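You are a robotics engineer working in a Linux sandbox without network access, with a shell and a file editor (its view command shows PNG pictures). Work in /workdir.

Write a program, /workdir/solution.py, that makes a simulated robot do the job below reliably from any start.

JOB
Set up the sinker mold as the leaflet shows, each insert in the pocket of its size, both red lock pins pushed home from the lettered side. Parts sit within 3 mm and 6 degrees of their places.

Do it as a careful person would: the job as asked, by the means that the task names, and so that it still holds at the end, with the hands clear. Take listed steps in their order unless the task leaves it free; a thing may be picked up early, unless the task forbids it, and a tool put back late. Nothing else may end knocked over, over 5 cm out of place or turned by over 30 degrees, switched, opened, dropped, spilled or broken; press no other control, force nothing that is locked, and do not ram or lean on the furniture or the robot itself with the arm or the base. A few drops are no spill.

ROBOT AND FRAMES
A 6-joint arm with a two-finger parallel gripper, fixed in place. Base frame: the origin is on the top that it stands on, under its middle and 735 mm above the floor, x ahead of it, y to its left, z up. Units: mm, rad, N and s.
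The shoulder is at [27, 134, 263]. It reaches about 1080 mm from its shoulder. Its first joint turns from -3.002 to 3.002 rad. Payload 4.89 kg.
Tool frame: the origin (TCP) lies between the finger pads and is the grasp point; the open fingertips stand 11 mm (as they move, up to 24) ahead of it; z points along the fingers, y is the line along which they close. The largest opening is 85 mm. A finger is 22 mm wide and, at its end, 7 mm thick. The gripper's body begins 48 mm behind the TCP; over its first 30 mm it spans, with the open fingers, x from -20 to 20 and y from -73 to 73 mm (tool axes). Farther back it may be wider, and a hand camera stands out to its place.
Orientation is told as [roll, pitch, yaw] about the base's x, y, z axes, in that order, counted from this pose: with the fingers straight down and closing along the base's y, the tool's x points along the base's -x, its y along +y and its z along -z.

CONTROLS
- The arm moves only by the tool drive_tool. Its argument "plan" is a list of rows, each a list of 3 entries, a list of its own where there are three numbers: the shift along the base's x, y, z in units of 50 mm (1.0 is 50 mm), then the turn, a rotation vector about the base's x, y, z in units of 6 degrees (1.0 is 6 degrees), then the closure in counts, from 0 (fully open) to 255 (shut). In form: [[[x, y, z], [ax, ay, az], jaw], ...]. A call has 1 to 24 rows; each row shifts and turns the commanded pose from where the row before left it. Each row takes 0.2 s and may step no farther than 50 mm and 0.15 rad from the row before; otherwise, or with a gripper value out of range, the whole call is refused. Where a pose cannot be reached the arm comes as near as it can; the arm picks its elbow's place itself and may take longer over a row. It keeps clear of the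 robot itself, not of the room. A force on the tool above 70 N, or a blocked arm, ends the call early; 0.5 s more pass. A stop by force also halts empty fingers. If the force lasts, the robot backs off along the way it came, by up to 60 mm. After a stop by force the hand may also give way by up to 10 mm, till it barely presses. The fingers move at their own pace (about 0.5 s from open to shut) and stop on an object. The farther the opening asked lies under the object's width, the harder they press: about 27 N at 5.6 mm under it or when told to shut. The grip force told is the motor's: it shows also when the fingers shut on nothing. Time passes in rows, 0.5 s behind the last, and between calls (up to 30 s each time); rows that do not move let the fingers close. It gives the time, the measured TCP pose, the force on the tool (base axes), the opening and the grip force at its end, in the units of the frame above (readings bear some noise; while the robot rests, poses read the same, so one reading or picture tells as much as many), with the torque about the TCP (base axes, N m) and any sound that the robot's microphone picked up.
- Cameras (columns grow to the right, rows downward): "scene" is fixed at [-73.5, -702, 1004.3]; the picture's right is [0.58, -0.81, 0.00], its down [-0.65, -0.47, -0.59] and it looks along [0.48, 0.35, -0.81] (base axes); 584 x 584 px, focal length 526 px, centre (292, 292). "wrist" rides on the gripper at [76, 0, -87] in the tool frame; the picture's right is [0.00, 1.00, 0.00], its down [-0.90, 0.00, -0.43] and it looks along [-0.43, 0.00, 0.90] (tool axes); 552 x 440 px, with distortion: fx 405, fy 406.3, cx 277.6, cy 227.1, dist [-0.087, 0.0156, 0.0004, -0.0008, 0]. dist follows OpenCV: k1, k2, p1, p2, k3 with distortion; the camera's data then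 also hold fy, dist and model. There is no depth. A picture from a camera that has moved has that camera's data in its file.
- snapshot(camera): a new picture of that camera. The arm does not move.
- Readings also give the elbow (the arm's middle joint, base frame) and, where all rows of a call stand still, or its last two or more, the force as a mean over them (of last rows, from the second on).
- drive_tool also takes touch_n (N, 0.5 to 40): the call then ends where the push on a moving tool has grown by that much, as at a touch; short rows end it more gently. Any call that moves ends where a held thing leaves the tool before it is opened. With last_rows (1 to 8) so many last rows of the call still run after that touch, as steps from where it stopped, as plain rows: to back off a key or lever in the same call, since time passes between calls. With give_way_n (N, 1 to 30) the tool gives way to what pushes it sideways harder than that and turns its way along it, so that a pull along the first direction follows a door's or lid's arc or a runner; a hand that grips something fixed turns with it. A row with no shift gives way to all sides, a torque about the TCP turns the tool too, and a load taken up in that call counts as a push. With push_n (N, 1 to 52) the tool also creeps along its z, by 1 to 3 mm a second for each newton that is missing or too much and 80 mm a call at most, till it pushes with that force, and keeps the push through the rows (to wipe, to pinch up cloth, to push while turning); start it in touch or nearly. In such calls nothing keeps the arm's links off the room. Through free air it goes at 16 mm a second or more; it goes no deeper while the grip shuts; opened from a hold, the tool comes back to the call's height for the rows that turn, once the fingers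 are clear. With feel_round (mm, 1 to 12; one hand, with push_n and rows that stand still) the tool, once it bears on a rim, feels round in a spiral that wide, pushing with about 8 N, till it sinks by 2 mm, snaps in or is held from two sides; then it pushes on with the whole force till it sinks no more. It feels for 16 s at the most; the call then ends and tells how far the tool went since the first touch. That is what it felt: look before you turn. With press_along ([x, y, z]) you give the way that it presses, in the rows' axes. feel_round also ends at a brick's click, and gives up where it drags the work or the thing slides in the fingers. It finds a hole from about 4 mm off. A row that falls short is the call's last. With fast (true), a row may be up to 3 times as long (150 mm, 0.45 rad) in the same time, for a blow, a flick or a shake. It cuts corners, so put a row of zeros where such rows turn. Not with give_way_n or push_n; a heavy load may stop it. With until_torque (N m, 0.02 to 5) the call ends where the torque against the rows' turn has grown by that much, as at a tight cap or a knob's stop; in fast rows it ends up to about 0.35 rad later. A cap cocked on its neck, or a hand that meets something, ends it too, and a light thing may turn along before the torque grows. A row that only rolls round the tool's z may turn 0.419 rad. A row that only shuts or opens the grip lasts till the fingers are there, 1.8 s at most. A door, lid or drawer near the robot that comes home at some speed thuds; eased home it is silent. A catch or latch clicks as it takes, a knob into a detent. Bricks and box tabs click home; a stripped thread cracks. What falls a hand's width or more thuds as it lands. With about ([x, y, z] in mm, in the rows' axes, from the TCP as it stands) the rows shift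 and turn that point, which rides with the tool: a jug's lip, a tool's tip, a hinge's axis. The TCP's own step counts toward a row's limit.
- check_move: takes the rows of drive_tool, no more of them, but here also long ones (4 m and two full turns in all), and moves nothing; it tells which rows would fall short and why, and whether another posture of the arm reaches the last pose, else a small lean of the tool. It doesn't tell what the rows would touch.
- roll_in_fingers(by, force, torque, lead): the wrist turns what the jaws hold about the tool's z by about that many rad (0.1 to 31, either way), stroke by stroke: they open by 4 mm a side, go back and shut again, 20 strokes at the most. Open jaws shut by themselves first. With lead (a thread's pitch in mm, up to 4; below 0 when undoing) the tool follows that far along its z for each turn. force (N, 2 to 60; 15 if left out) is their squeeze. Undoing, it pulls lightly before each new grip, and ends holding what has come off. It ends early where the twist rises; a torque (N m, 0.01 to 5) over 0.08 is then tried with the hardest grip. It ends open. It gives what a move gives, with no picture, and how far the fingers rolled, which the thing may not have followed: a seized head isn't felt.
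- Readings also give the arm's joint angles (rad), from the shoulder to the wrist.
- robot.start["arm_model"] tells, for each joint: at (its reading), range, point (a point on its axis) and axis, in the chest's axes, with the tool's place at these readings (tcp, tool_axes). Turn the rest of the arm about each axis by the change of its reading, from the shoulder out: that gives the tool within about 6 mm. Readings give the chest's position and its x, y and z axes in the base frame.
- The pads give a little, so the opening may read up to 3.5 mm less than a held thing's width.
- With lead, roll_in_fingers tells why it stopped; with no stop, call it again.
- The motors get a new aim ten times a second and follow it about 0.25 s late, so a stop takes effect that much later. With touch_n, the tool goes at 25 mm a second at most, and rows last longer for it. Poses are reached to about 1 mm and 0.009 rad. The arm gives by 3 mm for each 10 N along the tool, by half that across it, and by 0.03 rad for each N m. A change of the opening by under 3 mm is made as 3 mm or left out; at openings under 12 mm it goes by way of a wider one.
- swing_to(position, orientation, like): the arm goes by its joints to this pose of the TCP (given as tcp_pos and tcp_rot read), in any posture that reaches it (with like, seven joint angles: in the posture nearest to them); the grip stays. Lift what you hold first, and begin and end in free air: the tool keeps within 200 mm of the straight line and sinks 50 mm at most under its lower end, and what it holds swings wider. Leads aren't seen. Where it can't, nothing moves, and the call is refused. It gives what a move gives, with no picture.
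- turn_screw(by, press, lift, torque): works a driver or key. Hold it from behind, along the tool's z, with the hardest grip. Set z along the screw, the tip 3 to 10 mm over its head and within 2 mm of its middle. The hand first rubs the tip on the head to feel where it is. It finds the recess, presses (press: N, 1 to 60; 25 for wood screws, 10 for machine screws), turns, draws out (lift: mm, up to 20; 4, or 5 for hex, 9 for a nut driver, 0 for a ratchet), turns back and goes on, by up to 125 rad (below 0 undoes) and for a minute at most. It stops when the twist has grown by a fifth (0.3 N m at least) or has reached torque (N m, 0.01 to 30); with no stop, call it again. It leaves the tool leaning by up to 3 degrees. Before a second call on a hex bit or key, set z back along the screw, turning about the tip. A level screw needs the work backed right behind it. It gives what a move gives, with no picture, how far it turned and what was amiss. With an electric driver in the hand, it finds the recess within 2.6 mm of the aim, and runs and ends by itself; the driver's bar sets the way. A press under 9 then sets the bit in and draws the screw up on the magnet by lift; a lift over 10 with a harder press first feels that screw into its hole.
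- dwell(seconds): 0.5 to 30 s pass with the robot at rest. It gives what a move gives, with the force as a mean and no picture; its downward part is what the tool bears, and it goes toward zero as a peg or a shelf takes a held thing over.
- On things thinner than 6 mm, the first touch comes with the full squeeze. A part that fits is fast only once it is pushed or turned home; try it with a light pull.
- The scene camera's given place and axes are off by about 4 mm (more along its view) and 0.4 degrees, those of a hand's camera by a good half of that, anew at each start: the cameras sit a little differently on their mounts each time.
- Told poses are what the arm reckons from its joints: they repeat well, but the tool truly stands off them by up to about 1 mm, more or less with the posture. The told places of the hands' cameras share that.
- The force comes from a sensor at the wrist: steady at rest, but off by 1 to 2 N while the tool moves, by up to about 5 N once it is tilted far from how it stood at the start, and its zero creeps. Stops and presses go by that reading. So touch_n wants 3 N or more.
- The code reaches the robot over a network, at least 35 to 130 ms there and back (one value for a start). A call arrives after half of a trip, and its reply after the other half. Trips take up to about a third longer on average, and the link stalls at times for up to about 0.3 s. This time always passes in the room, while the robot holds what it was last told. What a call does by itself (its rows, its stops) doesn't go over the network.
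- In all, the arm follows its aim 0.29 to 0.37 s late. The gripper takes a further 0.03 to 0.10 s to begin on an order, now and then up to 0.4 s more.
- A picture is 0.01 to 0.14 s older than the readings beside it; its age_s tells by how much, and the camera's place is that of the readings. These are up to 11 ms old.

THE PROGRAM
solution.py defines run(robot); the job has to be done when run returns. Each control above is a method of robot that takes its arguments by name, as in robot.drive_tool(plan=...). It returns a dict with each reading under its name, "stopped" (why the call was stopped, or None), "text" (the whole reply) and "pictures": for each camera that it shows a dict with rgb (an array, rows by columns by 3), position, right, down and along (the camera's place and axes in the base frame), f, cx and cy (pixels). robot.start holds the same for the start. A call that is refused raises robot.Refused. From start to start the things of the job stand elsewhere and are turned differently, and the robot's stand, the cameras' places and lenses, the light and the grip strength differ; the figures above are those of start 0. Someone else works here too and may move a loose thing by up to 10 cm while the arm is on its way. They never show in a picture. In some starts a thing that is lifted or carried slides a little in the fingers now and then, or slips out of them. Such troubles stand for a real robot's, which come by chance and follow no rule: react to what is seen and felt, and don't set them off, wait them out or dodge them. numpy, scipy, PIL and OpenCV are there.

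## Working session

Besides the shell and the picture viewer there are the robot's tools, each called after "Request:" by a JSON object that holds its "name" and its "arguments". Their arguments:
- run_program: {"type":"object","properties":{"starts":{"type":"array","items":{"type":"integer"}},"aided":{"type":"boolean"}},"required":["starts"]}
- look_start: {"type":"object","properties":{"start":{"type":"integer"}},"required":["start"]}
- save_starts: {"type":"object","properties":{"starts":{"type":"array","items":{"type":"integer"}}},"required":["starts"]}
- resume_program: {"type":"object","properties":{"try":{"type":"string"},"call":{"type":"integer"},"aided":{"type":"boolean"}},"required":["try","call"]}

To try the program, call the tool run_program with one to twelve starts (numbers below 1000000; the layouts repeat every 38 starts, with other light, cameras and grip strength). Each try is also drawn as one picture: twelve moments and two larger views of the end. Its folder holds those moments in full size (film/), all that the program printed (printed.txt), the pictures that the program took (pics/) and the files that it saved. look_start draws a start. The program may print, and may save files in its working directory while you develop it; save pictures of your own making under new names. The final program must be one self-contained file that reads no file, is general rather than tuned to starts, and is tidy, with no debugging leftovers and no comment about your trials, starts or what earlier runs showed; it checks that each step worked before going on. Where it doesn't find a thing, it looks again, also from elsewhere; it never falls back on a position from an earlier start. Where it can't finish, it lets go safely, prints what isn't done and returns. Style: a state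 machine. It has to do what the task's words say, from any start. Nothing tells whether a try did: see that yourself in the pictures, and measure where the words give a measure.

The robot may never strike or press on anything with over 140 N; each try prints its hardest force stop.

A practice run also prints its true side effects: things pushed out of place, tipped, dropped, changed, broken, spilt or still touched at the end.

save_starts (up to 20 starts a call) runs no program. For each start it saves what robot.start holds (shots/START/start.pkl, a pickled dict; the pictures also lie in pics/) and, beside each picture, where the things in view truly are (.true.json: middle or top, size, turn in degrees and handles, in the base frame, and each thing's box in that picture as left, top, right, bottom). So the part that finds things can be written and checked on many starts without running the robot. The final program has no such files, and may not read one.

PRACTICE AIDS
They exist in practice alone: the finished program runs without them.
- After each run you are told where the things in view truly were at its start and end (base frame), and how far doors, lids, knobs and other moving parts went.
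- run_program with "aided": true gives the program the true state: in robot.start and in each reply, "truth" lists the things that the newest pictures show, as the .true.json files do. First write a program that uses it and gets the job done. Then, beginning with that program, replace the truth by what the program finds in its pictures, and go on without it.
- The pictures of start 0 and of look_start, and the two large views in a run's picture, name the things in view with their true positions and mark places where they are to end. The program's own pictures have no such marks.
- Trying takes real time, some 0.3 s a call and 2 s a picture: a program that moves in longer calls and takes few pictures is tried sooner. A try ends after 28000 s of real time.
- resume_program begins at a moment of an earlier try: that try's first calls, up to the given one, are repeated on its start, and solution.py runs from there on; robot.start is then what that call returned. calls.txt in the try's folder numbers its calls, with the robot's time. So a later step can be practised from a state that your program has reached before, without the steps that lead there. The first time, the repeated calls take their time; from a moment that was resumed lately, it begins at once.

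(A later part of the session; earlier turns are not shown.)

```bash
cd /workdir; cat runs/004_start1/pics/025_wrist.json; echo; grep -A3 -m3 "^clock" runs/004_start1/printed.txt; cat > dev/tri.py <<'E'
import json, numpy as np, cv2
def load(p):
    j=json.load(open(p+'.json')); j['img']=cv2.imread(p+'.png'); return j
def ray(c,uv):
    K=np.array([[c['f'],0,c['cx']],[0,c.get('fy',c['f']),c['cy']],[0,0,1]])
    n=cv2.undistortPoints(np.array([[uv]],float),K,np.array(c.get('dist',[0]*5),float))[0,0]
    d=np.array(c['right'])*n[0]+np.array(c['down'])*n[1]+np.array(c['along']); return np.array(c['position']),d/np.linalg.norm(d)
def tri(obs):
    A=np.zeros((3,3)); b=np.zeros(3)
    for c,uv in obs:
        p,d=ray(c,uv); M=np.eye(3)-np.outer(d,d); A+=M; b+=M@p
    return np.linalg.solve(A,b)
def atz(c,uv,z):
    p,d=ray(c,uv); return p+d*(z-p[2])/d[2]
if __name__=='__main__':
    P='runs/004_start1/pics/'
    a=load(P+'025_wrist'); b=load(P+'027_wrist'); e=load(P+'041_wrist')
    s=lambda x,y,ox=0,oy=0:((x-ox)/1.6,(y-oy)/1.6)
    print('pocket 1',tri([(a,s(114,348)),(b,s(1490,351,883)),(e,s(379,1110,0,704))]))
    print('pocket 1/2',tri([(a,s(252,349)),(b,s(1627,353,883)),(e,s(516,1110,0,704))]))
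    print('pocket 1/4',tri([(a,s(394,349)),(e,s(651,1111,0,704))]))
    print('pocket 2',tri([(b,s(1351,350,883)),(e,s(243,1108,0,704))]))
    print('corner',tri([(a,s(572,246)),(e,s(857,1053,0,704))]),tri([(a,s(555,221)),(e,s(822,971,0,704))]))
    print('hole',tri([(a,s(531,381)),(e,s(808,1210,0,704))]),tri([(b,s(1211,380,883)),(e,s(86,1207,0,704))]))
    print('post top',atz(a,s(534,439),88),atz(b,s(1203,438,883),88))
    c=load(P+'034_wrist')
    for x in (105,226,375,450,525,673,794): print(atz(c,s(x,370),34))
    # robot plate
    sc=[load(f'shots/{k}/pics/000_scene') for k in (0,3,1,8,9)]
    print(tri([(sc[0],(50,490)),(sc[1],(219,701-584))]))
    print('plate corner',tri([(sc[0],(158,372)),(sc[1],(422,703-584))]), tri([(sc[0],(50,484)),(sc[1],(285,764-584))]))
E
python3 dev/tri.py
cat > solution.py <<'E'
import numpy as np
from scipy.spatial.transform import Rotation as Rot
def run(robot):
    r=robot.start
    def d(rows,**k):
        r=robot.drive_tool(plan=rows,**k); print(rows[0],len(rows),k,'->',r['clock'],r['tcp_pos'],r['tcp_rot'],r['finger_gap'],r['ft_force'],r['stopped']); return r
    Z=[0,0,0]
    print(r['tcp_pos'])
    for i in range(4): d([[Z,Z,0]])
    for i in range(6): d([[[0.3/50,0,0],Z,0]])
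    d([[[1,0,0],Z,0]])
    for i in range(2):
        r=robot.dwell(seconds=0.5); print(r['tcp_pos'],r['tcp_rot'])
    d([[[-1,0,0],Z,0],[Z,Z,0],[Z,Z,0]])
    for i in range(6): d([[[0,0,-0.2],Z,0]])
    for i in range(4): d([[[0,0,-0.2],Z,0]],touch_n=5)
    for i in range(4): d([[Z,[0.02,0,0],0]])
    for j in (30,60,90,120,150,180,210,230,255,200,0):
        r=d([[Z,Z,j]])
        if j in (120,180,255): robot.snapshot(camera='wrist')
    print(r['text']); print(r.keys())
    r=robot.check_move(plan=[[[0,0,-2],[0,0,15],0],[[0,0,0],[0,0,15],0]]); print(r)
    r=robot.snapshot(camera='scene'); print({k:v for k,v in r.items() if k!='pictures'})
E
```

```text
{"position": [420.1, -422.6, 204.3], "right": [-1.0, 0.0006, 0.0052], "down": [0.0028, 0.8993, 0.4372], "along": [-0.0044, 0.4372, -0.8993], "f": 405.0, "cx": 277.6, "cy": 227.1, "fy": 406.3, "dist": [-0.087, 0.0156, 0.0004, -0.0008, 0], "model": "radial", "age_s": 0.081}
clock: 3.1
tcp_pos: [490.5, -300.1, 300.5]
tcp_rot: [-0.005, -0.346, 1.574]
ft_force: [0.6, -0.2, 1.0]
--
clock: 4.2
tcp_pos: [489.6, -230.2, 260.4]
tcp_rot: [0.002, -0.351, 1.571]
ft_force: [1.1, -0.5, 1.2]
--
clock: 5.8
tcp_pos: [350.9, -140.0, 215.0]
tcp_rot: [0.0, -0.522, 1.564]
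ft_force: [2.1, -0.5, 1.0]
pocket 1 [ 513.93274095 -346.91853939   39.0875065 ]
pocket 1/2 [ 473.79875709 -346.39250066   39.01382881]
pocket 1/4 [ 433.79439576 -346.66514607   39.55032479]
pocket 2 [ 553.92603348 -346.87478032   38.80576561]
corner [ 386.2503213  -376.27368042   39.98528278] [ 385.86795926 -375.93023805   10.86082722]
hole [ 400.20603558 -354.44153451   74.1154383 ] [ 587.48416519 -354.72593837   73.3131732 ]
post top [ 400.45649886 -348.19767121   88.        ] [ 587.21808913 -348.07755257   88.        ]
[ 576.04435518 -227.84477422   34.        ]
[ 542.78064438 -227.83617308   34.        ]
[ 503.22858332 -227.81836236   34.        ]
[ 483.58138125 -227.80593574   34.        ]
[ 463.92513588 -227.79102981   34.        ]
[ 424.56805356 -227.75404862   34.        ]
[ 391.18700202 -227.71633941   34.        ]
[-107.12392582 -205.02177376   68.92110134]
plate corner [210.72536356 -71.44644263 121.01146471] [-107.99403628  -44.74764911 -200.52374986]
```

Request:
{"name": "run_program", "arguments": {"starts": [1]}}

```text
start 1: the program ran to its end; ended at 39 s after 44 calls; force stops 0; side effects: none; picture: runs/005_start1/film.png
truly, at the start (base frame, mm): quarter ounce insert middle [314.0, -327.0, 30.0], turned -87.0 degrees; half ounce insert middle [353.0, -469.0, 18.0], turned -47.0 degrees; one ounce insert middle [496.0, -433.0, 30.0], turned 142.0 degrees; two ounce insert middle [186.0, -436.0, 18.0], turned 66.0 degrees; sprue plate middle [485.0, -227.0, 28.0], turned 0.0 degrees; lock pin middle [295.0, -235.0, 27.0], turned 0.0 degrees; lock pin middle [695.0, -235.0, 27.0], turned 0.0 degrees; core pin middle [675.0, -386.0, 45.0], turned 0.0 degrees; core pin middle [729.0, -387.0, 45.0], turned 0.0 degrees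; core pin middle [675.0, -326.0, 45.0], turned 0.0 degrees; core pin middle [730.0, -326.0, 45.0], turned 0.0 degrees; pouring cup middle [491.0, -173.0, 27.0], turned 57.0 degrees; mold block middle [495.0, -347.0, 50.0], turned 0.0 degrees; mold parts board middle [495.0, -312.0, 21.0], turned 0.0 degrees; mold leaflet middle [489.0, -25.0, 133.0], turned 0.0 degrees
truly, at the end (base frame, mm): quarter ounce insert middle [314.0, -327.0, 30.0], turned -87.0 degrees; half ounce insert middle [353.0, -469.0, 18.0], turned -47.0 degrees; one ounce insert middle [496.0, -433.0, 30.0], turned 142.0 degrees; two ounce insert middle [186.0, -436.0, 18.0], turned 66.0 degrees; sprue plate middle [485.0, -227.0, 28.0], turned 0.0 degrees; lock pin middle [295.0, -235.0, 27.0], turned 0.0 degrees; lock pin middle [695.0, -235.0, 27.0], turned 0.0 degrees; core pin middle [675.0, -386.0, 45.0], turned 0.0 degrees; core pin middle [729.0, -387.0, 45.0], turned 0.0 degrees; core pin middle [675.0, -326.0, 45.0], turned 0.0 degrees; core pin middle [730.0, -326.0, 45.0], turned 0.0 degrees; pouring cup middle [491.0, -173.0, 27.0], turned 57.0 degrees; mold block middle [495.0, -347.0, 50.0], turned 0.0 degrees; mold parts board middle [495.0, -312.0, 21.0], turned 0.0 degrees; mold leaflet middle [489.0, -25.0, 133.0], turned 0.0 degrees
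1 {} -> 25.8 [427.7, -377.6, 198.5] [0.0, 0.0, 0.0] 85.2 [0.0, 0.3, 0.6] None
[[0, 0, 0], [0.02, 0, 0], 0] 1 {} -> 26.7 [427.7, -377.6, 198.5] [0.009, -0.003, 0.0] 85.2 [0.1, 0.2, 0.8] None
[[0, 0, 0], [0, 0, 0], 30] 1 {} -> 27.8 [427.7, -377.6, 198.4] [0.014, 0.003, 0.0] 75.2 [-0.3, 0.4, 0.4] None
[[0, 0, 0], [0, 0, 0], 60] 1 {} -> 28.9 [427.8, -377.6, 198.4] [0.014, 0.003, 0.0] 65.2 [0.2, 0.1, 0.9] None
[[0, 0, 0], [0, 0, 0], 90] 1 {} -> 30.0 [427.7, -377.6, 198.4] [0.014, 0.003, 0.0] 55.2 [0.0, 0.1, 0.5] None
[[0, 0, 0], [0, 0, 0], 120] 1 {} -> 31.1 [427.7, -377.7, 198.4] [0.014, 0.003, 0.0] 45.2 [-0.2, 0.1, 0.4] None
[[0, 0, 0], [0, 0, 0], 150] 1 {} -> 32.2 [427.7, -377.7, 198.4] [0.014, 0.003, 0.0] 35.2 [0.0, 0.3, 0.7] None
[[0, 0, 0], [0, 0, 0], 180] 1 {} -> 33.3 [427.7, -377.7, 198.4] [0.014, 0.003, 0.0] 25.2 [0.1, 0.2, 0.5] None
[[0, 0, 0], [0, 0, 0], 210] 1 {} -> 34.5 [427.7, -377.7, 198.4] [0.014, 0.003, 0.0] 15.2 [-0.3, 0.3, 0.5] None
[[0, 0, 0], [0, 0, 0], 230] 1 {} -> 35.6 [427.7, -377.6, 198.4] [0.014, 0.003, 0.0] 8.8 [0.1, 0.4, 0.6] None
[[0, 0, 0], [0, 0, 0], 255] 1 {} -> 36.7 [427.7, -377.6, 198.4] [0.014, 0.003, 0.0] 0.0 [0.1, 0.0, 0.6] None
[[0, 0, 0], [0, 0, 0], 200] 1 {} -> 37.9 [427.8, -377.7, 198.4] [0.014, 0.003, 0.0] 18.0 [0.1, 0.1, 0.7] None
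[[0, 0, 0], [0, 0, 0], 0] 1 {} -> 39.4 [427.8, -377.6, 198.4] [0.014, 0.003, 0.0] 85.2 [0.0, 0.1, 0.7] None
clock: 39.4
tcp_pos: [427.8, -377.6, 198.4]
tcp_rot: [0.014, 0.003, 0.0]
ft_force: [0.0, 0.1, 0.7]
mean force: [0.01, 0.16, 0.47]
wrist_torque: [-0.02, 0.0, 0.01]
finger_gap: 85.2
grasp_force: 0.0
joint angles: [-1.058, 0.234, 0.0, 1.979, 2.201, 1.567, -1.058]
elbow: [115.1, -82.1, 676.1]
joints allow a turn about the tool's z of: [4.014, -1.92]
chest position: [-0.1, 0.0, 263.0]
chest axes: [[1.0, 0.0, 0.0], [0.0, 1.0, 0.0], [0.0, 0.0, 1.0]]
dict_keys(['stopped', 'text', 'clock', 'tcp_pos', 'tcp_rot', 'ft_force', 'mean force', 'wrist_torque', 'finger_gap', 'grasp_force', 'joint angles', 'elbow', "joints allow a turn about the tool's z of", 'chest position', 'chest axes', 'pictures'])
{'stopped': None, 'text': 'would fall short: row 2 (row 2: joint 6 at its end (1 is at the shoulder); short by 1.0 mm and 1.117 rad; another posture of the arm reaches the last pose)', 'would fall short': 'row 2 (row 2: joint 6 at its end (1 is at the shoulder); short by 1.0 mm and 1.117 rad; another posture of the arm reaches the last pose)', 'pictures': {}}
{'stopped': None, 'text': 'taken', 'taken': ''}
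```

```bash
cd /workdir; cat runs/005*/printed.txt | cut -c1-700
```

```text
[425.7, -377.2, 298.0]
[[0, 0, 0], [0, 0, 0], 0] 1 {} -> 0.9 [425.7, -377.3, 298.1] [0.0, 0.002, 0.0] 85.2 [-0.1, -0.1, -0.1] None
[[0, 0, 0], [0, 0, 0], 0] 1 {} -> 1.8 [425.7, -377.3, 298.1] [0.0, 0.0, 0.0] 85.2 [0.1, -0.2, 0.0] None
[[0, 0, 0], [0, 0, 0], 0] 1 {} -> 2.7 [425.7, -377.3, 298.1] [0.0, 0.0, 0.0] 85.2 [0.0, -0.3, 0.1] None
[[0, 0, 0], [0, 0, 0], 0] 1 {} -> 3.6 [425.7, -377.3, 298.1] [0.0, 0.002, 0.0] 85.2 [-0.3, -0.2, 0.2] None
[[0.006, 0, 0], [0, 0, 0], 0] 1 {} -> 4.5 [425.7, -377.3, 298.1] [0.0, 0.002, 0.0] 85.2 [-0.1, 0.1, -0.1] None
[[0.006, 0, 0], [0, 0, 0], 0] 1 {} -> 5.4 [425.7, -377.3, 298.0] [0.0, 0.0, 0.0] 85.2 [-0.3, 0.2, 0.4] None
[[0.006, 0, 0], [0, 0, 0], 0] 1 {} -> 6.3 [426.6, -378.1, 297.9] [0.002, 0.002, 0.0] 85.2 [-0.1, 0.2, 0.2] None
[[0.006, 0, 0], [0, 0, 0], 0] 1 {} -> 7.2 [427.1, -376.9, 298.0] [0.0, 0.002, 0.0] 85.2 [-0.4, 0.0, 0.3] None
[[0.006, 0, 0], [0, 0, 0], 0] 1 {} -> 8.1 [427.1, -376.9, 298.0] [0.002, 0.0, 0.0] 85.2 [0.0, 0.1, 0.0] None
[[0.006, 0, 0], [0, 0, 0], 0] 1 {} -> 9.0 [427.1, -376.9, 298.0] [0.002, 0.0, 0.0] 85.2 [-0.1, -0.1, 0.5] None
[[1, 0, 0], [0, 0, 0], 0] 1 {} -> 9.9 [477.8, -377.3, 298.3] [0.0, 0.004, 0.0] 85.2 [-0.6, 0.1, 0.5] None
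[477.4, -377.3, 298.3] [0.0, 0.0, 0.0]
[477.4, -377.3, 298.3] [0.002, 0.002, 0.0]
[[-1, 0, 0], [0, 0, 0], 0] 3 {} -> 13.3 [427.3, -376.8, 298.1] [0.002, 0.0, 0.0] 85.2 [0.8, 0.0, 0.5] None
[[0, 0, -0.2], [0, 0, 0], 0] 1 {} -> 14.2 [427.4, -377.2, 288.2] [0.002, 0.002, 0.0] 85.2 [0.4, -0.2, 1.0] None
[[0, 0, -0.2], [0, 0, 0], 0] 1 {} -> 15.1 [427.3, -377.0, 277.6] [0.002, 0.002, 0.0] 85.2 [0.8, -0.1, 1.0] None
[[0, 0, -0.2], [0, 0, 0], 0] 1 {} -> 16.0 [427.3, -377.2, 268.4] [0.0, 0.0, 0.0] 85.2 [0.0, 0.0, 0.8] None
[[0, 0, -0.2], [0, 0, 0], 0] 1 {} -> 16.9 [427.6, -377.1, 258.3] [0.002, 0.002, 0.0] 85.2 [0.1, -0.1, 0.8] None
[[0, 0, -0.2], [0, 0, 0], 0] 1 {} -> 17.8 [427.5, -377.2, 247.9] [0.002, 0.0, 0.0] 85.2 [0.2, -0.2, 0.7] None
[[0, 0, -0.2], [0, 0, 0], 0] 1 {} -> 18.7 [427.3, -377.4, 238.2] [0.002, 0.002, 0.0] 85.2 [-0.1, 0.1, 1.1] None
[[0, 0, -0.2], [0, 0, 0], 0] 1 {'touch_n': 5} -> 19.8 [427.9, -377.5, 227.9] [0.002, 0.002, 0.0] 85.2 [-0.2, -0.1, 0.7] None
[[0, 0, -0.2], [0, 0, 0], 0] 1 {'touch_n': 5} -> 20.9 [427.3, -377.2, 217.9] [0.002, 0.002, 0.0] 85.2 [0.0, 0.0, 0.6] None
[[0, 0, -0.2], [0, 0, 0], 0] 1 {'touch_n': 5} -> 22.0 [427.6, -377.4, 207.7] [0.002, 0.002, 0.0] 85.2 [0.0, -0.2, 0.6] None
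[[0, 0, -0.2], [0, 0, 0], 0] 1 {'touch_n': 5} -> 23.1 [427.7, -377.6, 198.5] [0.0, 0.0, 0.0] 85.2 [0.0, 0.4, 0.5] None
[[0, 0, 0], [0.02, 0, 0], 0] 1 {} -> 24.0 [427.7, -377.5, 198.5] [0.002, 0.0, 0.0] 85.2 [0.1, 0.2, 0.8] None
[[0, 0, 0], [0.02, 0, 0], 0] 1 {} -> 24.9 [427.7, -377.5, 198.5] [0.002, 0.0, 0.0] 85.2 [0.0, 0.0, 0.9] None
[[0, 0, 0], [0.02, 0, 0], 0] 1 {} -> 25.8 [427.7, -377.6, 198.5] [0.0, 0.0, 0.0] 85.2 [0.0, 0.3, 0.6] None
[[0, 0, 0], [0.02, 0, 0], 0] 1 {} -> 26.7 [427.7, -377.6, 198.5] [0.009, -0.003, 0.0] 85.2 [0.1, 0.2, 0.8] None
[[0, 0, 0], [0, 0, 0], 30] 1 {} -> 27.8 [427.7, -377.6, 198.4] [0.014, 0.003, 0.0] 75.2 [-0.3, 0.4, 0.4] None
[[0, 0, 0], [0, 0, 0], 60] 1 {} -> 28.9 [427.8, -377.6, 198.4] [0.014, 0.003, 0.0] 65.2 [0.2, 0.1, 0.9] None
[[0, 0, 0], [0, 0, 0], 90] 1 {} -> 30.0 [427.7, -377.6, 198.4] [0.014, 0.003, 0.0] 55.2 [0.0, 0.1, 0.5] None
[[0, 0, 0], [0, 0, 0], 120] 1 {} -> 31.1 [427.7, -377.7, 198.4] [0.014, 0.003, 0.0] 45.2 [-0.2, 0.1, 0.4] None
[[0, 0, 0], [0, 0, 0], 150] 1 {} -> 32.2 [427.7, -377.7, 198.4] [0.014, 0.003, 0.0] 35.2 [0.0, 0.3, 0.7] None
[[0, 0, 0], [0, 0, 0], 180] 1 {} -> 33.3 [427.7, -377.7, 198.4] [0.014, 0.003, 0.0] 25.2 [0.1, 0.2, 0.5] None
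[[0, 0, 0], [0, 0, 0], 210] 1 {} -> 34.5 [427.7, -377.7, 198.4] [0.014, 0.003, 0.0] 15.2 [-0.3, 0.3, 0.5] None
[[0, 0, 0], [0, 0, 0], 230] 1 {} -> 35.6 [427.7, -377.6, 198.4] [0.014, 0.003, 0.0] 8.8 [0.1, 0.4, 0.6] None
[[0, 0, 0], [0, 0, 0], 255] 1 {} -> 36.7 [427.7, -377.6, 198.4] [0.014, 0.003, 0.0] 0.0 [0.1, 0.0, 0.6] None
[[0, 0, 0], [0, 0, 0], 200] 1 {} -> 37.9 [427.8, -377.7, 198.4] [0.014, 0.003, 0.0] 18.0 [0.1, 0.1, 0.7] None
[[0, 0, 0], [0, 0, 0], 0] 1 {} -> 39.4 [427.8, -377.6, 198.4] [0.014, 0.003, 0.0] 85.2 [0.0, 0.1, 0.7] None
clock: 39.4
tcp_pos: [427.8, -377.6, 198.4]
tcp_rot: [0.014, 0.003, 0.0]
ft_force: [0.0, 0.1, 0.7]
mean force: [0.01, 0.16, 0.47]
wrist_torque: [-0.02, 0.0, 0.01]
finger_gap: 85.2
grasp_force: 0.0
joint angles: [-1.058, 0.234, 0.0, 1.979, 2.201, 1.567, -1.058]
elbow: [115.1, -82.1, 676.1]
joints allow a turn about the tool's z of: [4.014, -1.92]
chest position: [-0.1, 0.0, 263.0]
chest axes: [[1.0, 0.0, 0.0], [0.0, 1.0, 0.0], [0.0, 0.0, 1.0]]
dict_keys(['stopped', 'text', 'clock', 'tcp_pos', 'tcp_rot', 'ft_force', 'mean force', 'wrist_torque', 'finger_gap', 'grasp_force', 'joint angles', 'elbow', "joints allow a turn about the tool's z of", 'chest position', 'chest axes', 'pictures'])
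{'stopped': None, 'text': 'would fall short: row 2 (row 2: joint 6 at its end (1 is at the shoulder); short by 1.0 mm and 1.117 rad; another posture of the arm reaches the last pose)', 'would fall short': 'row 2 (row 2: joint 6 at its end (1 is at the shoulder); short by 1.0 mm and 1.117 rad; another posture of the arm reaches the last pose)', 'pictures': {}}
{'stopped': None, 'text': 'taken', 'taken': ''}
```

```bash
cd /workdir; mkdir -p src; cat > dev/core0.py <<'E'
import json, glob, numpy as np, cv2
from scipy.spatial.transform import Rotation as Rot
from scipy.optimize import least_squares
def loadpic(p):
    j=json.load(open(p[:-4]+'.json')); j['rgb']=cv2.imread(p)[:,:,::-1].copy(); return j
def proj(c,P,he=np.zeros(7)):
    A=np.array([c['right'],c['down'],c['along']]).T
    q=(P-np.array(c['position']))@A-he[:3]
    q=q@Rot.from_rotvec(he[3:6]/100).as_matrix()
    x,y=q[:,0]/q[:,2],q[:,1]/q[:,2]; r2=x*x+y*y
    k1,k2,p1,p2,k3=c.get('dist',[0]*5); s=1+r2*(k1+r2*(k2+r2*k3))
    xd=x*s+2*p1*x*y+p2*(r2+2*x*x); yd=y*s+p1*(r2+2*y*y)+2*p2*x*y
    g=1+he[6]/100
    return np.c_[c['f']*g*xd+c['cx'],c.get('fy',c['f'])*g*yd+c['cy']]
def edges(img,uv,n,reach):
    s=np.arange(-reach-1,reach+1.01,0.5)
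    g=(uv[:,None]+n[:,None]*s[None,:,None]).astype(np.float32)
    pr=cv2.remap(img,g[...,0],g[...,1],cv2.INTER_CUBIC)
    d=np.linalg.norm(pr[:,2:]-pr[:,:-2],axis=2); s=s[1:-1]
    k=np.clip(d.argmax(1),1,len(s)-2); i=np.arange(len(uv))
    a,b,c=d[i,k-1],d[i,k],d[i,k+1]
    off=s[k]+0.25*np.clip((a-c)/np.minimum(a-2*b+c,-1e-6),-2,2)
    return off,b*((b>=a)&(b>=c))
E
cat > dev/ba0.py <<'E'
import sys; sys.path.insert(0,'dev')
from core0 import *
P='runs/004_start1/pics/'
V=[loadpic(P+f'{k:03d}_wrist.png') for k in (0,3,25,27,34,41,17,19)]
for v in V: v['img']=cv2.GaussianBlur(v['rgb'].astype(np.float32),(0,0),0.7)
names=dict(bx=495,by=-347,byaw=0,bz=40,r0=11,r1=13,r2=15,r3=17,pa=20,pb=60,postx=94,postr=6,postz=88,px=485,py=-227,pyaw=0,qa=20,qb=60,qx=94,rs=3,rc=6.5,rp=8.5,bw=30,bl=108,pw=22,pl=108)
keys=list(names); x0=np.r_[np.zeros(7),list(names.values())].astype(float); x0[:3]=0
t=np.linspace(0,2*np.pi,40,endpoint=False)
def model(x,dt=0):
    m=dict(zip(keys,x[7:])); out=[]
    def C(cx,cy,z,r): return np.c_[cx+r*np.cos(t+dt),cy+r*np.sin(t+dt),0*t+z]
    def L(a,b): return np.array(a)+np.outer(np.linspace(.05,.95,40)+dt*.1,np.array(b)-np.array(a))
    B=[C(a,0,m['bz'],m[f'r{i}']) for i,a in enumerate((-m['pb'],-m['pa'],m['pa'],m['pb']))]+[C(s*m['postx'],0,m['postz'],m['postr']) for s in(-1,1)]
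    w,l,z=m['bw'],m['bl'],m['bz']
    B+=[L((-70,w,z),(70,w,z)),L((-l,-w,z),(l,-w,z)),L((-l,-w,z),(-l,0,z)),L((l,-w,z),(l,0,z))]
    Q=[C(a,0,34,m['rs']) for a in(-m['qb'],-m['qa'],m['qa'],m['qb'])]+[C(0,0,34,m['rc'])]+[C(s*m['qx'],0,34,m['rp']) for s in(-1,1)]
    w,l=m['pw'],m['pl']; Q+=[L((-l,w,34),(l,w,34)),L((-l,-w,34),(l,-w,34)),L((-l,-w,34),(-l,w,34)),L((l,-w,34),(l,w,34))]
    B=Rot.from_euler('z',m['byaw'],degrees=True).apply(np.vstack(B))+[m['bx'],m['by'],0]
    Q=Rot.from_euler('z',m['pyaw'],degrees=True).apply(np.vstack(Q))+[m['px'],m['py'],0]
    return np.vstack([B,Q])
x=x0.copy(); x[0]=-1
for it,reach in enumerate((7,5,4,3,2,2,2)):
    obs=[]
    for v in V:
        uv=proj(v,model(x),x[:7]); tt=proj(v,model(x,0.01),x[:7])-uv; n=np.c_[-tt[:,1],tt[:,0]]; n/=np.linalg.norm(n,axis=1)[:,None]
        ok=(uv[:,0]>8)&(uv[:,0]<544)&(uv[:,1]>8)&(uv[:,1]<432)&~((uv[:,1]>280)&((uv[:,0]<150)|(uv[:,0]>410)))&(np.linalg.norm(model(x)-v['position'],axis=1)<400)
        i=np.nonzero(ok)[0]; off,st=edges(v['img'],uv[i],n[i],reach); k=st>6; i=i[k]
        obs.append((v,i,n[i],uv[i]+n[i]*off[k,None]))
    def res(y):
        M=model(y); return np.concatenate([((proj(v,M[i],y[:7])-tg)*n).sum(1) for v,i,n,tg in obs]+[(y[:7])*0.2,(y[7:]-x0[7:])*(3 if it<2 else 0.01)*np.array([k not in('bx','by','px','py') for k in keys])])
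    r=least_squares(res,x,loss='cauchy',f_scale=0.3*reach/2); x=r.x
    print(reach,np.median(np.abs(r.fun)))
print(np.round(x[:7],2)); print({k:round(float(a),2) for k,a in zip(keys,x[7:])})
ims=[]
for v,i,n,tg in obs[2:6]:
    im=cv2.resize(v['rgb'][:,:,::-1],None,fx=1.6,fy=1.6,interpolation=cv2.INTER_CUBIC)
    for u in proj(v,model(x)[i],x[:7]): cv2.circle(im,tuple(np.round((u+.5)*1.6-.5).astype(int)),1,(0,0,255),-1)
    ims.append(im)
cv2.imwrite('view/a.png',np.vstack([np.hstack(ims[:2]),np.hstack(ims[2:])]))
E
python3 dev/ba0.py
```

```text
7 0.300573901460057
5 0.27868846765898203
4 0.26816623486878377
3 0.25534535116680657
2 0.23257334090229176
2 0.22902115549471166
2 0.2312042090348253
[-1.27  1.18 -0.32 -0.1   0.41 -0.43 -0.65]
{'bx': 494.46, 'by': -345.93, 'byaw': 0.02, 'bz': 40.97, 'r0': 10.47, 'r1': 12.47, 'r2': 14.46, 'r3': 16.45, 'pa': 20.06, 'pb': 60.18, 'postx': 94.18, 'postr': 5.94, 'postz': 87.0, 'px': 484.4, 'py': -226.34, 'pyaw': -0.02, 'qa': 19.93, 'qb': 59.87, 'qx': 93.88, 'rs': 2.94, 'rc': 6.31, 'rp': 8.38, 'bw': 30.02, 'bl': 108.19, 'pw': 21.98, 'pl': 108.05}
```

```bash
cd /workdir; cat > dev/exp_base.py <<'E'
import numpy as np
from scipy.spatial.transform import Rotation as Rot
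DOWN=np.diag([-1.,1,-1])
def E(yaw,tilt=0): return (Rot.from_euler('z',yaw,degrees=True)*Rot.from_euler('y',-tilt,degrees=True)).as_matrix()@DOWN
class Arm:
    def __init__(s,robot):
        s.robot=robot; s.read(robot.start); s.cp,s.cR=s.p,s.R; s.jaw=0 if s.r['grasp_force']<5 else 255
    def read(s,r):
        s.r=r; s.p=np.array(r['tcp_pos']); s.R=Rot.from_euler('xyz',r['tcp_rot']).as_matrix()@DOWN
    def show(s,tag=''):
        r=s.r; print(tag,r['clock'],r['tcp_pos'],r['tcp_rot'],'gap',r['finger_gap'],r['grasp_force'],'F',r['ft_force'],r.get('mean force',''),r['wrist_torque'],r['stopped'] or '', *[f'{k}: {v}' for k,v in r.items() if k not in ('stopped','text','clock','tcp_pos','tcp_rot','ft_force','mean force','wrist_torque','finger_gap','grasp_force','joint angles','elbow',"joints allow a turn about the tool's z of",'chest position','chest axes','pictures','truth','arm_model')])
    def go(s,p,R=None,step=45,tag=None,**k):
        R=s.cR if R is None else R; p=np.array(p,float)
        d=p-s.cp; rv=Rot.from_matrix(R@s.cR.T).as_rotvec()
        n=int(max(np.linalg.norm(d)/step,np.linalg.norm(rv)/0.14,0))+1
        rows=[[list(d/n/50),list(rv/n/np.radians(6)),s.jaw]]*n
        for i in range(0,n,24):
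            s.read(s.robot.drive_tool(plan=rows[i:i+24],**k))
            if s.r['stopped']: break
        s.cp,s.cR=p,R
        if s.r['stopped']: s.cp=s.p
        if tag or s.r['stopped']: s.show(tag)
    def by(s,d,**k): s.go(s.cp+d,**k)
    def still(s,n=2,tag=None,**k):
        s.read(s.robot.drive_tool(plan=[[[0,0,0],[0,0,0],s.jaw]]*n,**k))
        if k: s.cp=s.p
        if tag: s.show(tag)
    def grip(s,gap,tag=None):
        s.jaw=int(np.clip(round((85.2-gap)*3),0,255)); s.still(1,tag)
    def snap(s,*names,cam='wrist'):
        r=s.robot.snapshot(camera=cam)
        for t in r.get('truth',[]):
            if any(n in t['name'] for n in names): print('   T',t['name'],t['centre'],t['yaw'],t['tilt'])
E
cat dev/exp_base.py > solution.py; cat >> solution.py <<'E'
def run(robot):
    a=Arm(robot)
    a.go([380,-410,100],E(0))
    for g in (85,44,24,14,0):
        a.grip(g); a.go([380,-410,45]); a.go([380,-410,15],step=2,touch_n=4,tag=f'touch{g}'); a.still(2,'still'); a.by([0,0,10],tag='up')
    # quarter insert
    for (x,y,z),d,px,off in (((314,-327,48),20,435,0),((353,-469,36),24,475,1.0),((496,-433,48),28,515,2.0),((186,-436,36),32,555,3.0)):
        a.go([*a.cp[:2],150]); a.grip(d+14); a.go([x,y,150],E(0)); a.go([x,y,z+45]); a.snap()
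        a.go([x,y,z+10]); a.grip(0,'grip'); a.snap('insert'); a.go([x,y,150],tag='lift'); a.go([px+off,-347,150]); a.go([px+off,-347,92]); a.still(2,'hover'); a.snap('insert')
        a.go([px+off,-347,55],step=2,touch_n=5,tag='in')
        if a.p[2]>80:
            a.still(2,'feel',push_n=10,feel_round=4)
        a.still(2,'still')
        a.grip(d+10,'open'); a.by([0,0,50],tag='up'); a.snap('insert')
E
```

```text
(no output)
```

Request:
{"name": "run_program", "arguments": {"starts": [1], "aided": true}}

```text
start 1: the program ran to its end; ended at 125 s after 101 calls; force stops 0; side effects: none; picture: runs/006_start1/film.png
truly, at the start (base frame, mm): quarter ounce insert middle [314.0, -327.0, 30.0], turned -87.0 degrees; half ounce insert middle [353.0, -469.0, 18.0], turned -47.0 degrees; one ounce insert middle [496.0, -433.0, 30.0], turned 142.0 degrees; two ounce insert middle [186.0, -436.0, 18.0], turned 66.0 degrees; sprue plate middle [485.0, -227.0, 28.0], turned 0.0 degrees; lock pin middle [295.0, -235.0, 27.0], turned 0.0 degrees; lock pin middle [695.0, -235.0, 27.0], turned 0.0 degrees; core pin middle [675.0, -386.0, 45.0], turned 0.0 degrees; core pin middle [729.0, -387.0, 45.0], turned 0.0 degrees; core pin middle [675.0, -326.0, 45.0], turned 0.0 degrees; core pin middle [730.0, -326.0, 45.0], turned 0.0 degrees; pouring cup middle [491.0, -173.0, 27.0], turned 57.0 degrees; mold block middle [495.0, -347.0, 50.0], turned 0.0 degrees; mold parts board middle [495.0, -312.0, 21.0], turned 0.0 degrees; mold leaflet middle [489.0, -25.0, 133.0], turned 0.0 degrees
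truly, at the end (base frame, mm): quarter ounce insert middle [436.0, -346.0, 42.0], turned -86.0 degrees; half ounce insert middle [476.0, -346.0, 42.0], turned -45.0 degrees; one ounce insert middle [513.0, -346.0, 50.0], turned 123.0 degrees; two ounce insert middle [556.0, -344.0, 42.0], turned 67.0 degrees; sprue plate middle [485.0, -227.0, 28.0], turned 0.0 degrees; lock pin middle [295.0, -235.0, 27.0], turned 0.0 degrees; lock pin middle [695.0, -235.0, 27.0], turned 0.0 degrees; core pin middle [675.0, -386.0, 45.0], turned 0.0 degrees; core pin middle [729.0, -388.0, 45.0], turned 0.0 degrees; core pin middle [676.0, -326.0, 45.0], turned 0.0 degrees; core pin middle [731.0, -326.0, 45.0], turned 0.0 degrees; pouring cup middle [491.0, -173.0, 27.0], turned 58.0 degrees; mold block middle [496.0, -345.0, 50.0], turned 1.0 degrees; mold parts board middle [495.0, -312.0, 21.0], turned 0.0 degrees; mold leaflet middle [489.0, -25.0, 133.0], turned 0.0 degrees; orange cloth middle [955.0, -273.0, 22.0], its own corners [[898.0, -348.0, 13.0], [961.0, -297.0, 1.0], [1038.0, -338.0, 20.0], [892.0, -182.0, 1.0]], 25% lying open
[513.5, -346.5, 132.7] [0.019, 0.005, 0.021] gap 37.6 0.1 F [-0.2, 0.3, -0.4]  [-0.05, -0.01, -0.01] 
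   T quarter ounce insert [436.0, -346.0, 42.0] -86.0 0
   T half ounce insert [476.0, -345.0, 42.0] -45.0 0
   T one ounce insert [513.0, -346.0, 50.0] 123.0 44
   T two ounce insert [186.0, -436.0, 18.0] 66.0 0
grip 108.1 [185.9, -435.8, 46.2] [0.019, 0.005, 0.021] gap 32.0 31.5 F [-0.1, 0.9, 0.7] [0.07, 0.74, 0.63] [-0.07, -0.01, 0.01] 
   T quarter ounce insert [436.0, -346.0, 42.0] -86.0 0
   T half ounce insert [476.0, -345.0, 42.0] -45.0 0
   T one ounce insert [513.0, -346.0, 50.0] 123.0 44
   T two ounce insert [186.0, -436.0, 18.0] 66.0 0
lift 109.5 [185.5, -436.2, 149.8] [0.019, 0.005, 0.021] gap 32.0 31.6 F [0.2, 0.2, -1.9]  [-0.02, 0.02, -0.01] 
hover 114.3 [557.8, -346.9, 91.9] [0.019, 0.005, 0.021] gap 32.0 32.4 F [0.6, -0.1, -1.1] [0.37, 0.38, -1.06] [0.0, 0.08, 0.01] 
   T quarter ounce insert [436.0, -346.0, 42.0] -86.0 0
   T half ounce insert [476.0, -345.0, 42.0] -45.0 0
   T one ounce insert [513.0, -346.0, 50.0] 123.0 44
   T two ounce insert [558.0, -346.0, 64.0] 66.0 0
in 115.8 [557.5, -346.9, 88.2] [0.019, 0.007, 0.021] gap 32.0 32.1 F [-0.2, -0.6, -0.7]  [0.06, -0.02, 0.0] stopped in row 4: the force on the tool changed by as much as was asked; the commanded pose now lies on the row's line, as far along as the tool got stopped in row 4: the force on the tool changed by as much as was asked; the commanded pose now lies on the row's line, as far along as the tool got
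feel 121.2 [555.5, -344.6, 70.0] [0.009, 0.012, 0.031] gap 31.6 31.9 F [0.2, 0.1, 1.5] [-1.19, 1.38, 5.53] [-0.04, 0.04, 0.03] stopped in row 2: it sank and bears again, or is held from two sides; the commanded pose is now the measured one the tool went since the first touch: [-2.1, 2.4, -17.9] stopped in row 2: it sank and bears again, or is held from two sides; the commanded pose is now the measured one
still 122.3 [555.6, -344.7, 70.0] [0.009, 0.012, 0.03] gap 31.6 32.4 F [-0.2, 0.1, 1.3] [-0.36, 0.33, 1.49] [-0.03, 0.0, 0.02] 
open 123.4 [555.6, -344.7, 70.0] [0.009, 0.012, 0.031] gap 41.2 0.0 F [0.1, 0.1, 1.3] [0.08, 0.15, 1.23] [-0.03, 0.01, 0.02] 
up 124.5 [555.4, -345.0, 119.8] [0.009, 0.012, 0.031] gap 41.2 0.2 F [0.2, 0.3, -0.6]  [-0.04, 0.02, 0.0] 
   T quarter ounce insert [436.0, -346.0, 42.0] -86.0 0
   T half ounce insert [476.0, -346.0, 42.0] -45.0 0
   T one ounce insert [513.0, -346.0, 50.0] 123.0 44
   T two ounce insert [556.0, -344.0, 42.0] 67.0 0
```

```bash
cd /workdir; cat runs/006*/printed.txt | cut -c1-300
```

```text
touch85 4.7 [380.2, -410.9, 51.4] [0.017, -0.006, 0.002] gap 85.6 0.5 F [0.4, 0.2, 4.5]  [0.13, 0.02, -0.01] stopped in row 2: the force on the tool changed by as much as was asked; the commanded pose now lies on the row's line, as far along as the tool got stopped in row 2: the force on the tool ch
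still 5.8 [380.0, -411.1, 52.2] [0.004, -0.002, 0.001] gap 85.2 0.1 F [-0.9, 0.2, 5.9] [-0.69, 0.41, 5.57] [0.27, -0.03, 0.04] 
up 6.7 [380.1, -410.7, 60.3] [-0.004, 0.0, 0.001] gap 85.2 0.0 F [-0.1, -0.1, -0.4]  [0.0, -0.05, -0.01] 
touch44 9.9 [379.4, -410.1, 55.3] [0.018, -0.003, 0.002] gap 43.6 0.0 F [-1.6, -0.3, 0.0]  [-0.01, -0.04, 0.04] stopped in row 3: the force on the tool changed by as much as was asked; the commanded pose now lies on the row's line, as far along as the tool got stopped in row 3: the force on the tool
still 11.0 [379.4, -409.9, 56.2] [0.0, 0.005, -0.002] gap 43.2 0.1 F [-3.1, -1.8, 1.3] [-2.99, -1.08, 0.6] [0.01, 0.07, 0.09] 
up 11.9 [379.6, -408.9, 66.0] [0.0, 0.003, -0.004] gap 43.6 0.1 F [0.0, -0.3, -0.3]  [0.03, 0.01, -0.02] 
touch24 16.0 [380.5, -409.4, 35.6] [0.002, 0.003, -0.004] gap 23.6 0.1 F [0.1, 0.2, 1.5]  [-0.03, 0.03, 0.02] stopped in row 7: the force on the tool changed by as much as was asked; the commanded pose now lies on the row's line, as far along as the tool got stopped in row 7: the force on the tool c
still 17.1 [380.6, -409.4, 35.6] [0.002, 0.003, -0.004] gap 23.6 0.1 F [0.6, -0.1, 0.7] [0.28, 0.05, 0.64] [0.0, 0.06, 0.02] 
up 18.0 [380.4, -409.3, 45.3] [0.002, 0.003, -0.004] gap 23.6 0.0 F [0.1, -0.1, 0.0]  [0.0, 0.01, -0.02] 
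touch14 21.9 [379.8, -410.6, 36.1] [0.002, 0.003, -0.004] gap 13.6 0.1 F [0.4, 0.2, 1.2]  [-0.03, 0.05, 0.01] stopped in row 7: the force on the tool changed by as much as was asked; the commanded pose now lies on the row's line, as far along as the tool got stopped in row 7: the force on the tool c
still 23.0 [379.8, -410.5, 36.1] [0.0, 0.003, -0.004] gap 13.6 0.1 F [0.0, -0.3, 0.5] [0.22, -0.17, 0.71] [0.02, -0.01, 0.02] 
up 23.9 [380.0, -410.1, 46.1] [0.0, 0.003, -0.004] gap 13.6 0.0 F [0.2, 0.4, 0.4]  [-0.06, 0.03, -0.01] 
touch0 27.9 [380.5, -409.6, 35.5] [0.0, 0.003, -0.004] gap 0.0 22.0 F [0.0, 0.4, 1.0]  [-0.08, 0.0, 0.02] stopped in row 7: the force on the tool changed by as much as was asked; the commanded pose now lies on the row's line, as far along as the tool got stopped in row 7: the force on the tool chang
still 29.0 [380.6, -409.6, 35.5] [0.0, 0.003, -0.004] gap 0.0 26.4 F [0.0, 0.4, 0.8] [-0.01, 0.26, 0.82] [-0.09, 0.02, 0.02] 
up 29.9 [380.6, -409.5, 45.5] [0.0, 0.003, -0.004] gap 0.0 25.5 F [-0.2, -0.1, 0.0]  [0.02, -0.02, -0.04] 
grip 36.8 [313.4, -326.6, 57.7] [0.002, 0.003, -0.004] gap 20.0 31.8 F [-0.2, 0.2, 0.7] [-0.24, 0.24, 0.88] [0.01, -0.01, 0.0] 
   T quarter ounce insert [314.0, -327.0, 30.0] -87.0 0
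   T half ounce insert [353.0, -469.0, 18.0] -47.0 0
   T one ounce insert [496.0, -433.0, 30.0] 142.0 0
   T two ounce insert [186.0, -436.0, 18.0] 66.0 0
lift 38.2 [313.3, -326.4, 150.5] [0.002, 0.003, -0.004] gap 20.0 31.8 F [-0.4, -0.2, -0.8]  [0.01, -0.05, -0.01] 
hover 41.6 [434.5, -346.8, 91.9] [0.0, 0.003, -0.004] gap 20.0 32.1 F [-0.7, -0.3, 0.1] [-0.42, 0.02, 0.03] [0.04, -0.09, 0.01] 
   T quarter ounce insert [435.0, -347.0, 64.0] -87.0 0
   T half ounce insert [353.0, -469.0, 18.0] -47.0 0
   T one ounce insert [496.0, -433.0, 30.0] 142.0 0
   T two ounce insert [186.0, -436.0, 18.0] 66.0 0
in 45.1 [434.7, -347.0, 69.9] [0.0, 0.003, -0.004] gap 20.0 31.6 F [0.1, 0.4, 1.0]  [-0.06, 0.02, 0.0] stopped in row 14: the force on the tool changed by as much as was asked; the commanded pose now lies on the row's line, as far along as the tool got stopped in row 14: the force on the tool change
still 46.2 [434.7, -346.9, 69.9] [0.0, 0.003, -0.004] gap 20.0 31.9 F [0.7, 0.0, 1.0] [0.27, 0.28, 1.05] [-0.03, 0.08, -0.01] 
open 47.3 [434.7, -346.9, 69.9] [0.0, 0.003, -0.004] gap 30.0 0.2 F [0.3, 0.3, 0.8] [0.25, 0.31, 0.92] [-0.04, 0.04, 0.01] 
up 48.4 [434.7, -346.8, 119.1] [0.0, 0.003, -0.004] gap 30.0 0.0 F [0.3, 0.1, -0.1]  [0.0, 0.05, 0.0] 
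   T quarter ounce insert [435.0, -347.0, 42.0] -87.0 0
   T half ounce insert [353.0, -469.0, 18.0] -47.0 0
   T one ounce insert [496.0, -433.0, 30.0] 142.0 0
   T two ounce insert [186.0, -436.0, 18.0] 66.0 0
grip 55.2 [353.3, -468.9, 45.8] [0.0, 0.003, -0.004] gap 23.2 31.8 F [-0.2, 0.1, 1.1] [-0.05, 0.03, 0.94] [-0.02, 0.01, 0.04] 
   T quarter ounce insert [435.0, -347.0, 42.0] -87.0 0
   T half ounce insert [353.0, -469.0, 18.0] -47.0 0
   T one ounce insert [496.0, -433.0, 30.0] 142.0 0
   T two ounce insert [186.0, -436.0, 18.0] 66.0 0
lift 56.5 [353.0, -469.1, 150.2] [0.002, 0.003, -0.004] gap 23.2 31.9 F [0.1, 0.1, -1.8]  [0.0, 0.02, -0.02] 
hover 60.2 [476.2, -346.8, 92.0] [0.0, 0.003, -0.004] gap 23.2 32.6 F [0.4, -0.1, -0.2] [0.4, 0.02, -0.11] [0.02, 0.06, 0.01] 
   T quarter ounce insert [435.0, -347.0, 42.0] -87.0 0
   T half ounce insert [476.0, -347.0, 64.0] -47.0 0
   T one ounce insert [496.0, -433.0, 30.0] 142.0 0
   T two ounce insert [186.0, -436.0, 18.0] 66.0 0
in 61.9 [475.8, -347.1, 86.0] [0.0, 0.003, -0.004] gap 23.2 32.1 F [-0.1, 0.3, -0.9]  [-0.04, 0.05, -0.01] stopped in row 5: the force on the tool changed by as much as was asked; the commanded pose now lies on the row's line, as far along as the tool got stopped in row 5: the force on the tool chan
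feel 68.5 [473.2, -347.3, 70.2] [0.0, -0.011, 0.005] gap 23.2 31.8 F [-0.6, 0.3, 0.8] [-0.74, 0.61, 5.71] [-0.03, 0.06, 0.0] stopped in row 2: it sank and bears again, or is held from two sides; the commanded pose is now the measured one the tool went since the first touch: [-2.6, -0.1, 0.3] stopped
still 69.6 [473.6, -347.2, 70.2] [-0.002, -0.012, 0.007] gap 23.2 31.4 F [-0.5, 0.0, 0.5] [-0.27, 0.19, 0.44] [-0.06, 0.0, 0.01] 
open 70.7 [473.6, -347.2, 70.1] [-0.002, -0.012, 0.007] gap 33.6 0.0 F [-0.1, 0.7, 0.4] [0.06, 0.36, 0.23] [-0.1, 0.0, 0.01] 
up 71.8 [473.5, -347.1, 120.1] [-0.002, -0.012, 0.007] gap 33.6 0.0 F [-0.5, 0.5, -0.4]  [-0.08, -0.09, -0.03] 
   T quarter ounce insert [435.0, -347.0, 42.0] -87.0 0
   T half ounce insert [475.0, -347.0, 42.0] -45.0 0
   T one ounce insert [496.0, -433.0, 30.0] 142.0 0
   T two ounce insert [186.0, -436.0, 18.0] 66.0 0
grip 78.1 [496.6, -432.4, 58.1] [-0.002, -0.012, 0.007] gap 27.6 32.0 F [0.2, 0.4, 0.8] [-0.02, 0.32, 1.0] [-0.03, 0.05, 0.01] 
   T quarter ounce insert [435.0, -347.0, 42.0] -87.0 0
   T half ounce insert [475.0, -347.0, 42.0] -45.0 0
   T one ounce insert [496.0, -432.0, 30.0] 142.0 0
   T two ounce insert [186.0, -436.0, 18.0] 66.0 0
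lift 79.5 [496.7, -432.2, 150.1] [0.0, -0.01, 0.007] gap 27.6 31.7 F [-0.4, 0.0, -1.6]  [-0.02, -0.04, -0.01] 
hover 82.8 [517.4, -346.7, 91.8] [-0.002, -0.012, 0.007] gap 27.6 31.9 F [0.2, 0.4, -0.4] [0.27, 0.4, -0.46] [-0.07, 0.03, 0.01] 
   T quarter ounce insert [435.0, -347.0, 42.0] -87.0 0
   T half ounce insert [475.0, -347.0, 42.0] -45.0 0
   T one ounce insert [517.0, -347.0, 64.0] 142.0 0
   T two ounce insert [186.0, -436.0, 18.0] 66.0 0
in 84.3 [517.7, -347.0, 88.1] [-0.002, -0.012, 0.007] gap 27.6 32.3 F [-0.2, -0.1, 0.7]  [0.04, -0.02, 0.03] stopped in row 5: the force on the tool changed by as much as was asked; the commanded pose now lies on the row's line, as far along as the tool got stopped in row 5: the force on the tool ch
feel 97.2 [513.8, -346.4, 82.9] [0.019, 0.005, 0.021] gap 27.2 31.8 F [0.3, 0.3, 1.0] [-2.64, 0.08, 7.17] [-0.02, 0.04, 0.01] stopped in row 2: it sank and bears again, or is held from two sides; the commanded pose is now the measured one the tool went since the first touch: [-3.9, 0.5, -4.9] stoppe
still 98.3 [513.7, -346.4, 82.9] [0.019, 0.007, 0.021] gap 27.2 31.6 F [-0.2, 0.2, 0.4] [0.12, 0.14, 0.68] [-0.03, 0.03, 0.01] 
open 99.3 [513.7, -346.4, 82.9] [0.019, 0.007, 0.021] gap 37.6 0.0 F [0.2, 0.0, 0.6] [0.19, 0.08, 0.54] [0.01, 0.05, 0.02] 
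up 100.5 [513.5, -346.5, 132.7] [0.019, 0.005, 0.021] gap 37.6 0.1 F [-0.2, 0.3, -0.4]  [-0.05, -0.01, -0.01] 
   T quarter ounce insert [436.0, -346.0, 42.0] -86.0 0
   T half ounce insert [476.0, -345.0, 42.0] -45.0 0
   T one ounce insert [513.0, -346.0, 50.0] 123.0 44
   T two ounce insert [186.0, -436.0, 18.0] 66.0 0
grip 108.1 [185.9, -435.8, 46.2] [0.019, 0.005, 0.021] gap 32.0 31.5 F [-0.1, 0.9, 0.7] [0.07, 0.74, 0.63] [-0.07, -0.01, 0.01] 
   T quarter ounce insert [436.0, -346.0, 42.0] -86.0 0
   T half ounce insert [476.0, -345.0, 42.0] -45.0 0
   T one ounce insert [513.0, -346.0, 50.0] 123.0 44
   T two ounce insert [186.0, -436.0, 18.0] 66.0 0
lift 109.5 [185.5, -436.2, 149.8] [0.019, 0.005, 0.021] gap 32.0 31.6 F [0.2, 0.2, -1.9]  [-0.02, 0.02, -0.01] 
hover 114.3 [557.8, -346.9, 91.9] [0.019, 0.005, 0.021] gap 32.0 32.4 F [0.6, -0.1, -1.1] [0.37, 0.38, -1.06] [0.0, 0.08, 0.01] 
   T quarter ounce insert [436.0, -346.0, 42.0] -86.0 0
   T half ounce insert [476.0, -345.0, 42.0] -45.0 0
   T one ounce insert [513.0, -346.0, 50.0] 123.0 44
   T two ounce insert [558.0, -346.0, 64.0] 66.0 0
in 115.8 [557.5, -346.9, 88.2] [0.019, 0.007, 0.021] gap 32.0 32.1 F [-0.2, -0.6, -0.7]  [0.06, -0.02, 0.0] stopped in row 4: the force on the tool changed by as much as was asked; the commanded pose now lies on the row's line, as far along as the tool got stopped in row 4: the force on the tool cha
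feel 121.2 [555.5, -344.6, 70.0] [0.009, 0.012, 0.031] gap 31.6 31.9 F [0.2, 0.1, 1.5] [-1.19, 1.38, 5.53] [-0.04, 0.04, 0.03] stopped in row 2: it sank and bears again, or is held from two sides; the commanded pose is now the measured one the tool went since the first touch: [-2.1, 2.4, -17.9] stop
still 122.3 [555.6, -344.7, 70.0] [0.009, 0.012, 0.03] gap 31.6 32.4 F [-0.2, 0.1, 1.3] [-0.36, 0.33, 1.49] [-0.03, 0.0, 0.02] 
open 123.4 [555.6, -344.7, 70.0] [0.009, 0.012, 0.031] gap 41.2 0.0 F [0.1, 0.1, 1.3] [0.08, 0.15, 1.23] [-0.03, 0.01, 0.02] 
up 124.5 [555.4, -345.0, 119.8] [0.009, 0.012, 0.031] gap 41.2 0.2 F [0.2, 0.3, -0.6]  [-0.04, 0.02, 0.0] 
   T quarter ounce insert [436.0, -346.0, 42.0] -86.0 0
   T half ounce insert [476.0, -346.0, 42.0] -45.0 0
   T one ounce insert [513.0, -346.0, 50.0] 123.0 44
   T two ounce insert [556.0, -344.0, 42.0] 67.0 0
```

```bash
cd /workdir; cat dev/exp_base.py > solution.py; cat >> solution.py <<'E'
def run(robot):
    a=Arm(robot)
    def e(tag): print(tag,np.round(a.p-a.cp,1),a.r['tcp_rot'],a.r['joint angles'])
    P=np.array([435,-347,200.])
    for i in range(4):
        a.go(P+[0,0,20],E(0)); a.go(P); e('down20'); a.still(2); e('   still')
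    for i in range(3):
        a.go(P+[20,0,0]); a.go(P); e('fromx'); a.still(2); e('   still')
    for i in range(10):
        a.by([0,0,-1]); e('1mm')
    for i in range(6):
        a.by([0,0,-0.4]); e('.4mm')
    for i in range(6):
        a.by([0,0,-6],step=1.01,touch_n=4); e('6mm touch')
    for i in range(6):
        a.go(a.cp,Rot.from_rotvec([0,0,0.2]).as_matrix()@a.cR); e('yaw')
    for i in range(4):
        p=a.p; a.still(1,push_n=2,tag='push'); print(a.p-p)
        a.by([0,0,p[2]-a.p[2]])
E
```

```text
(no output)
```

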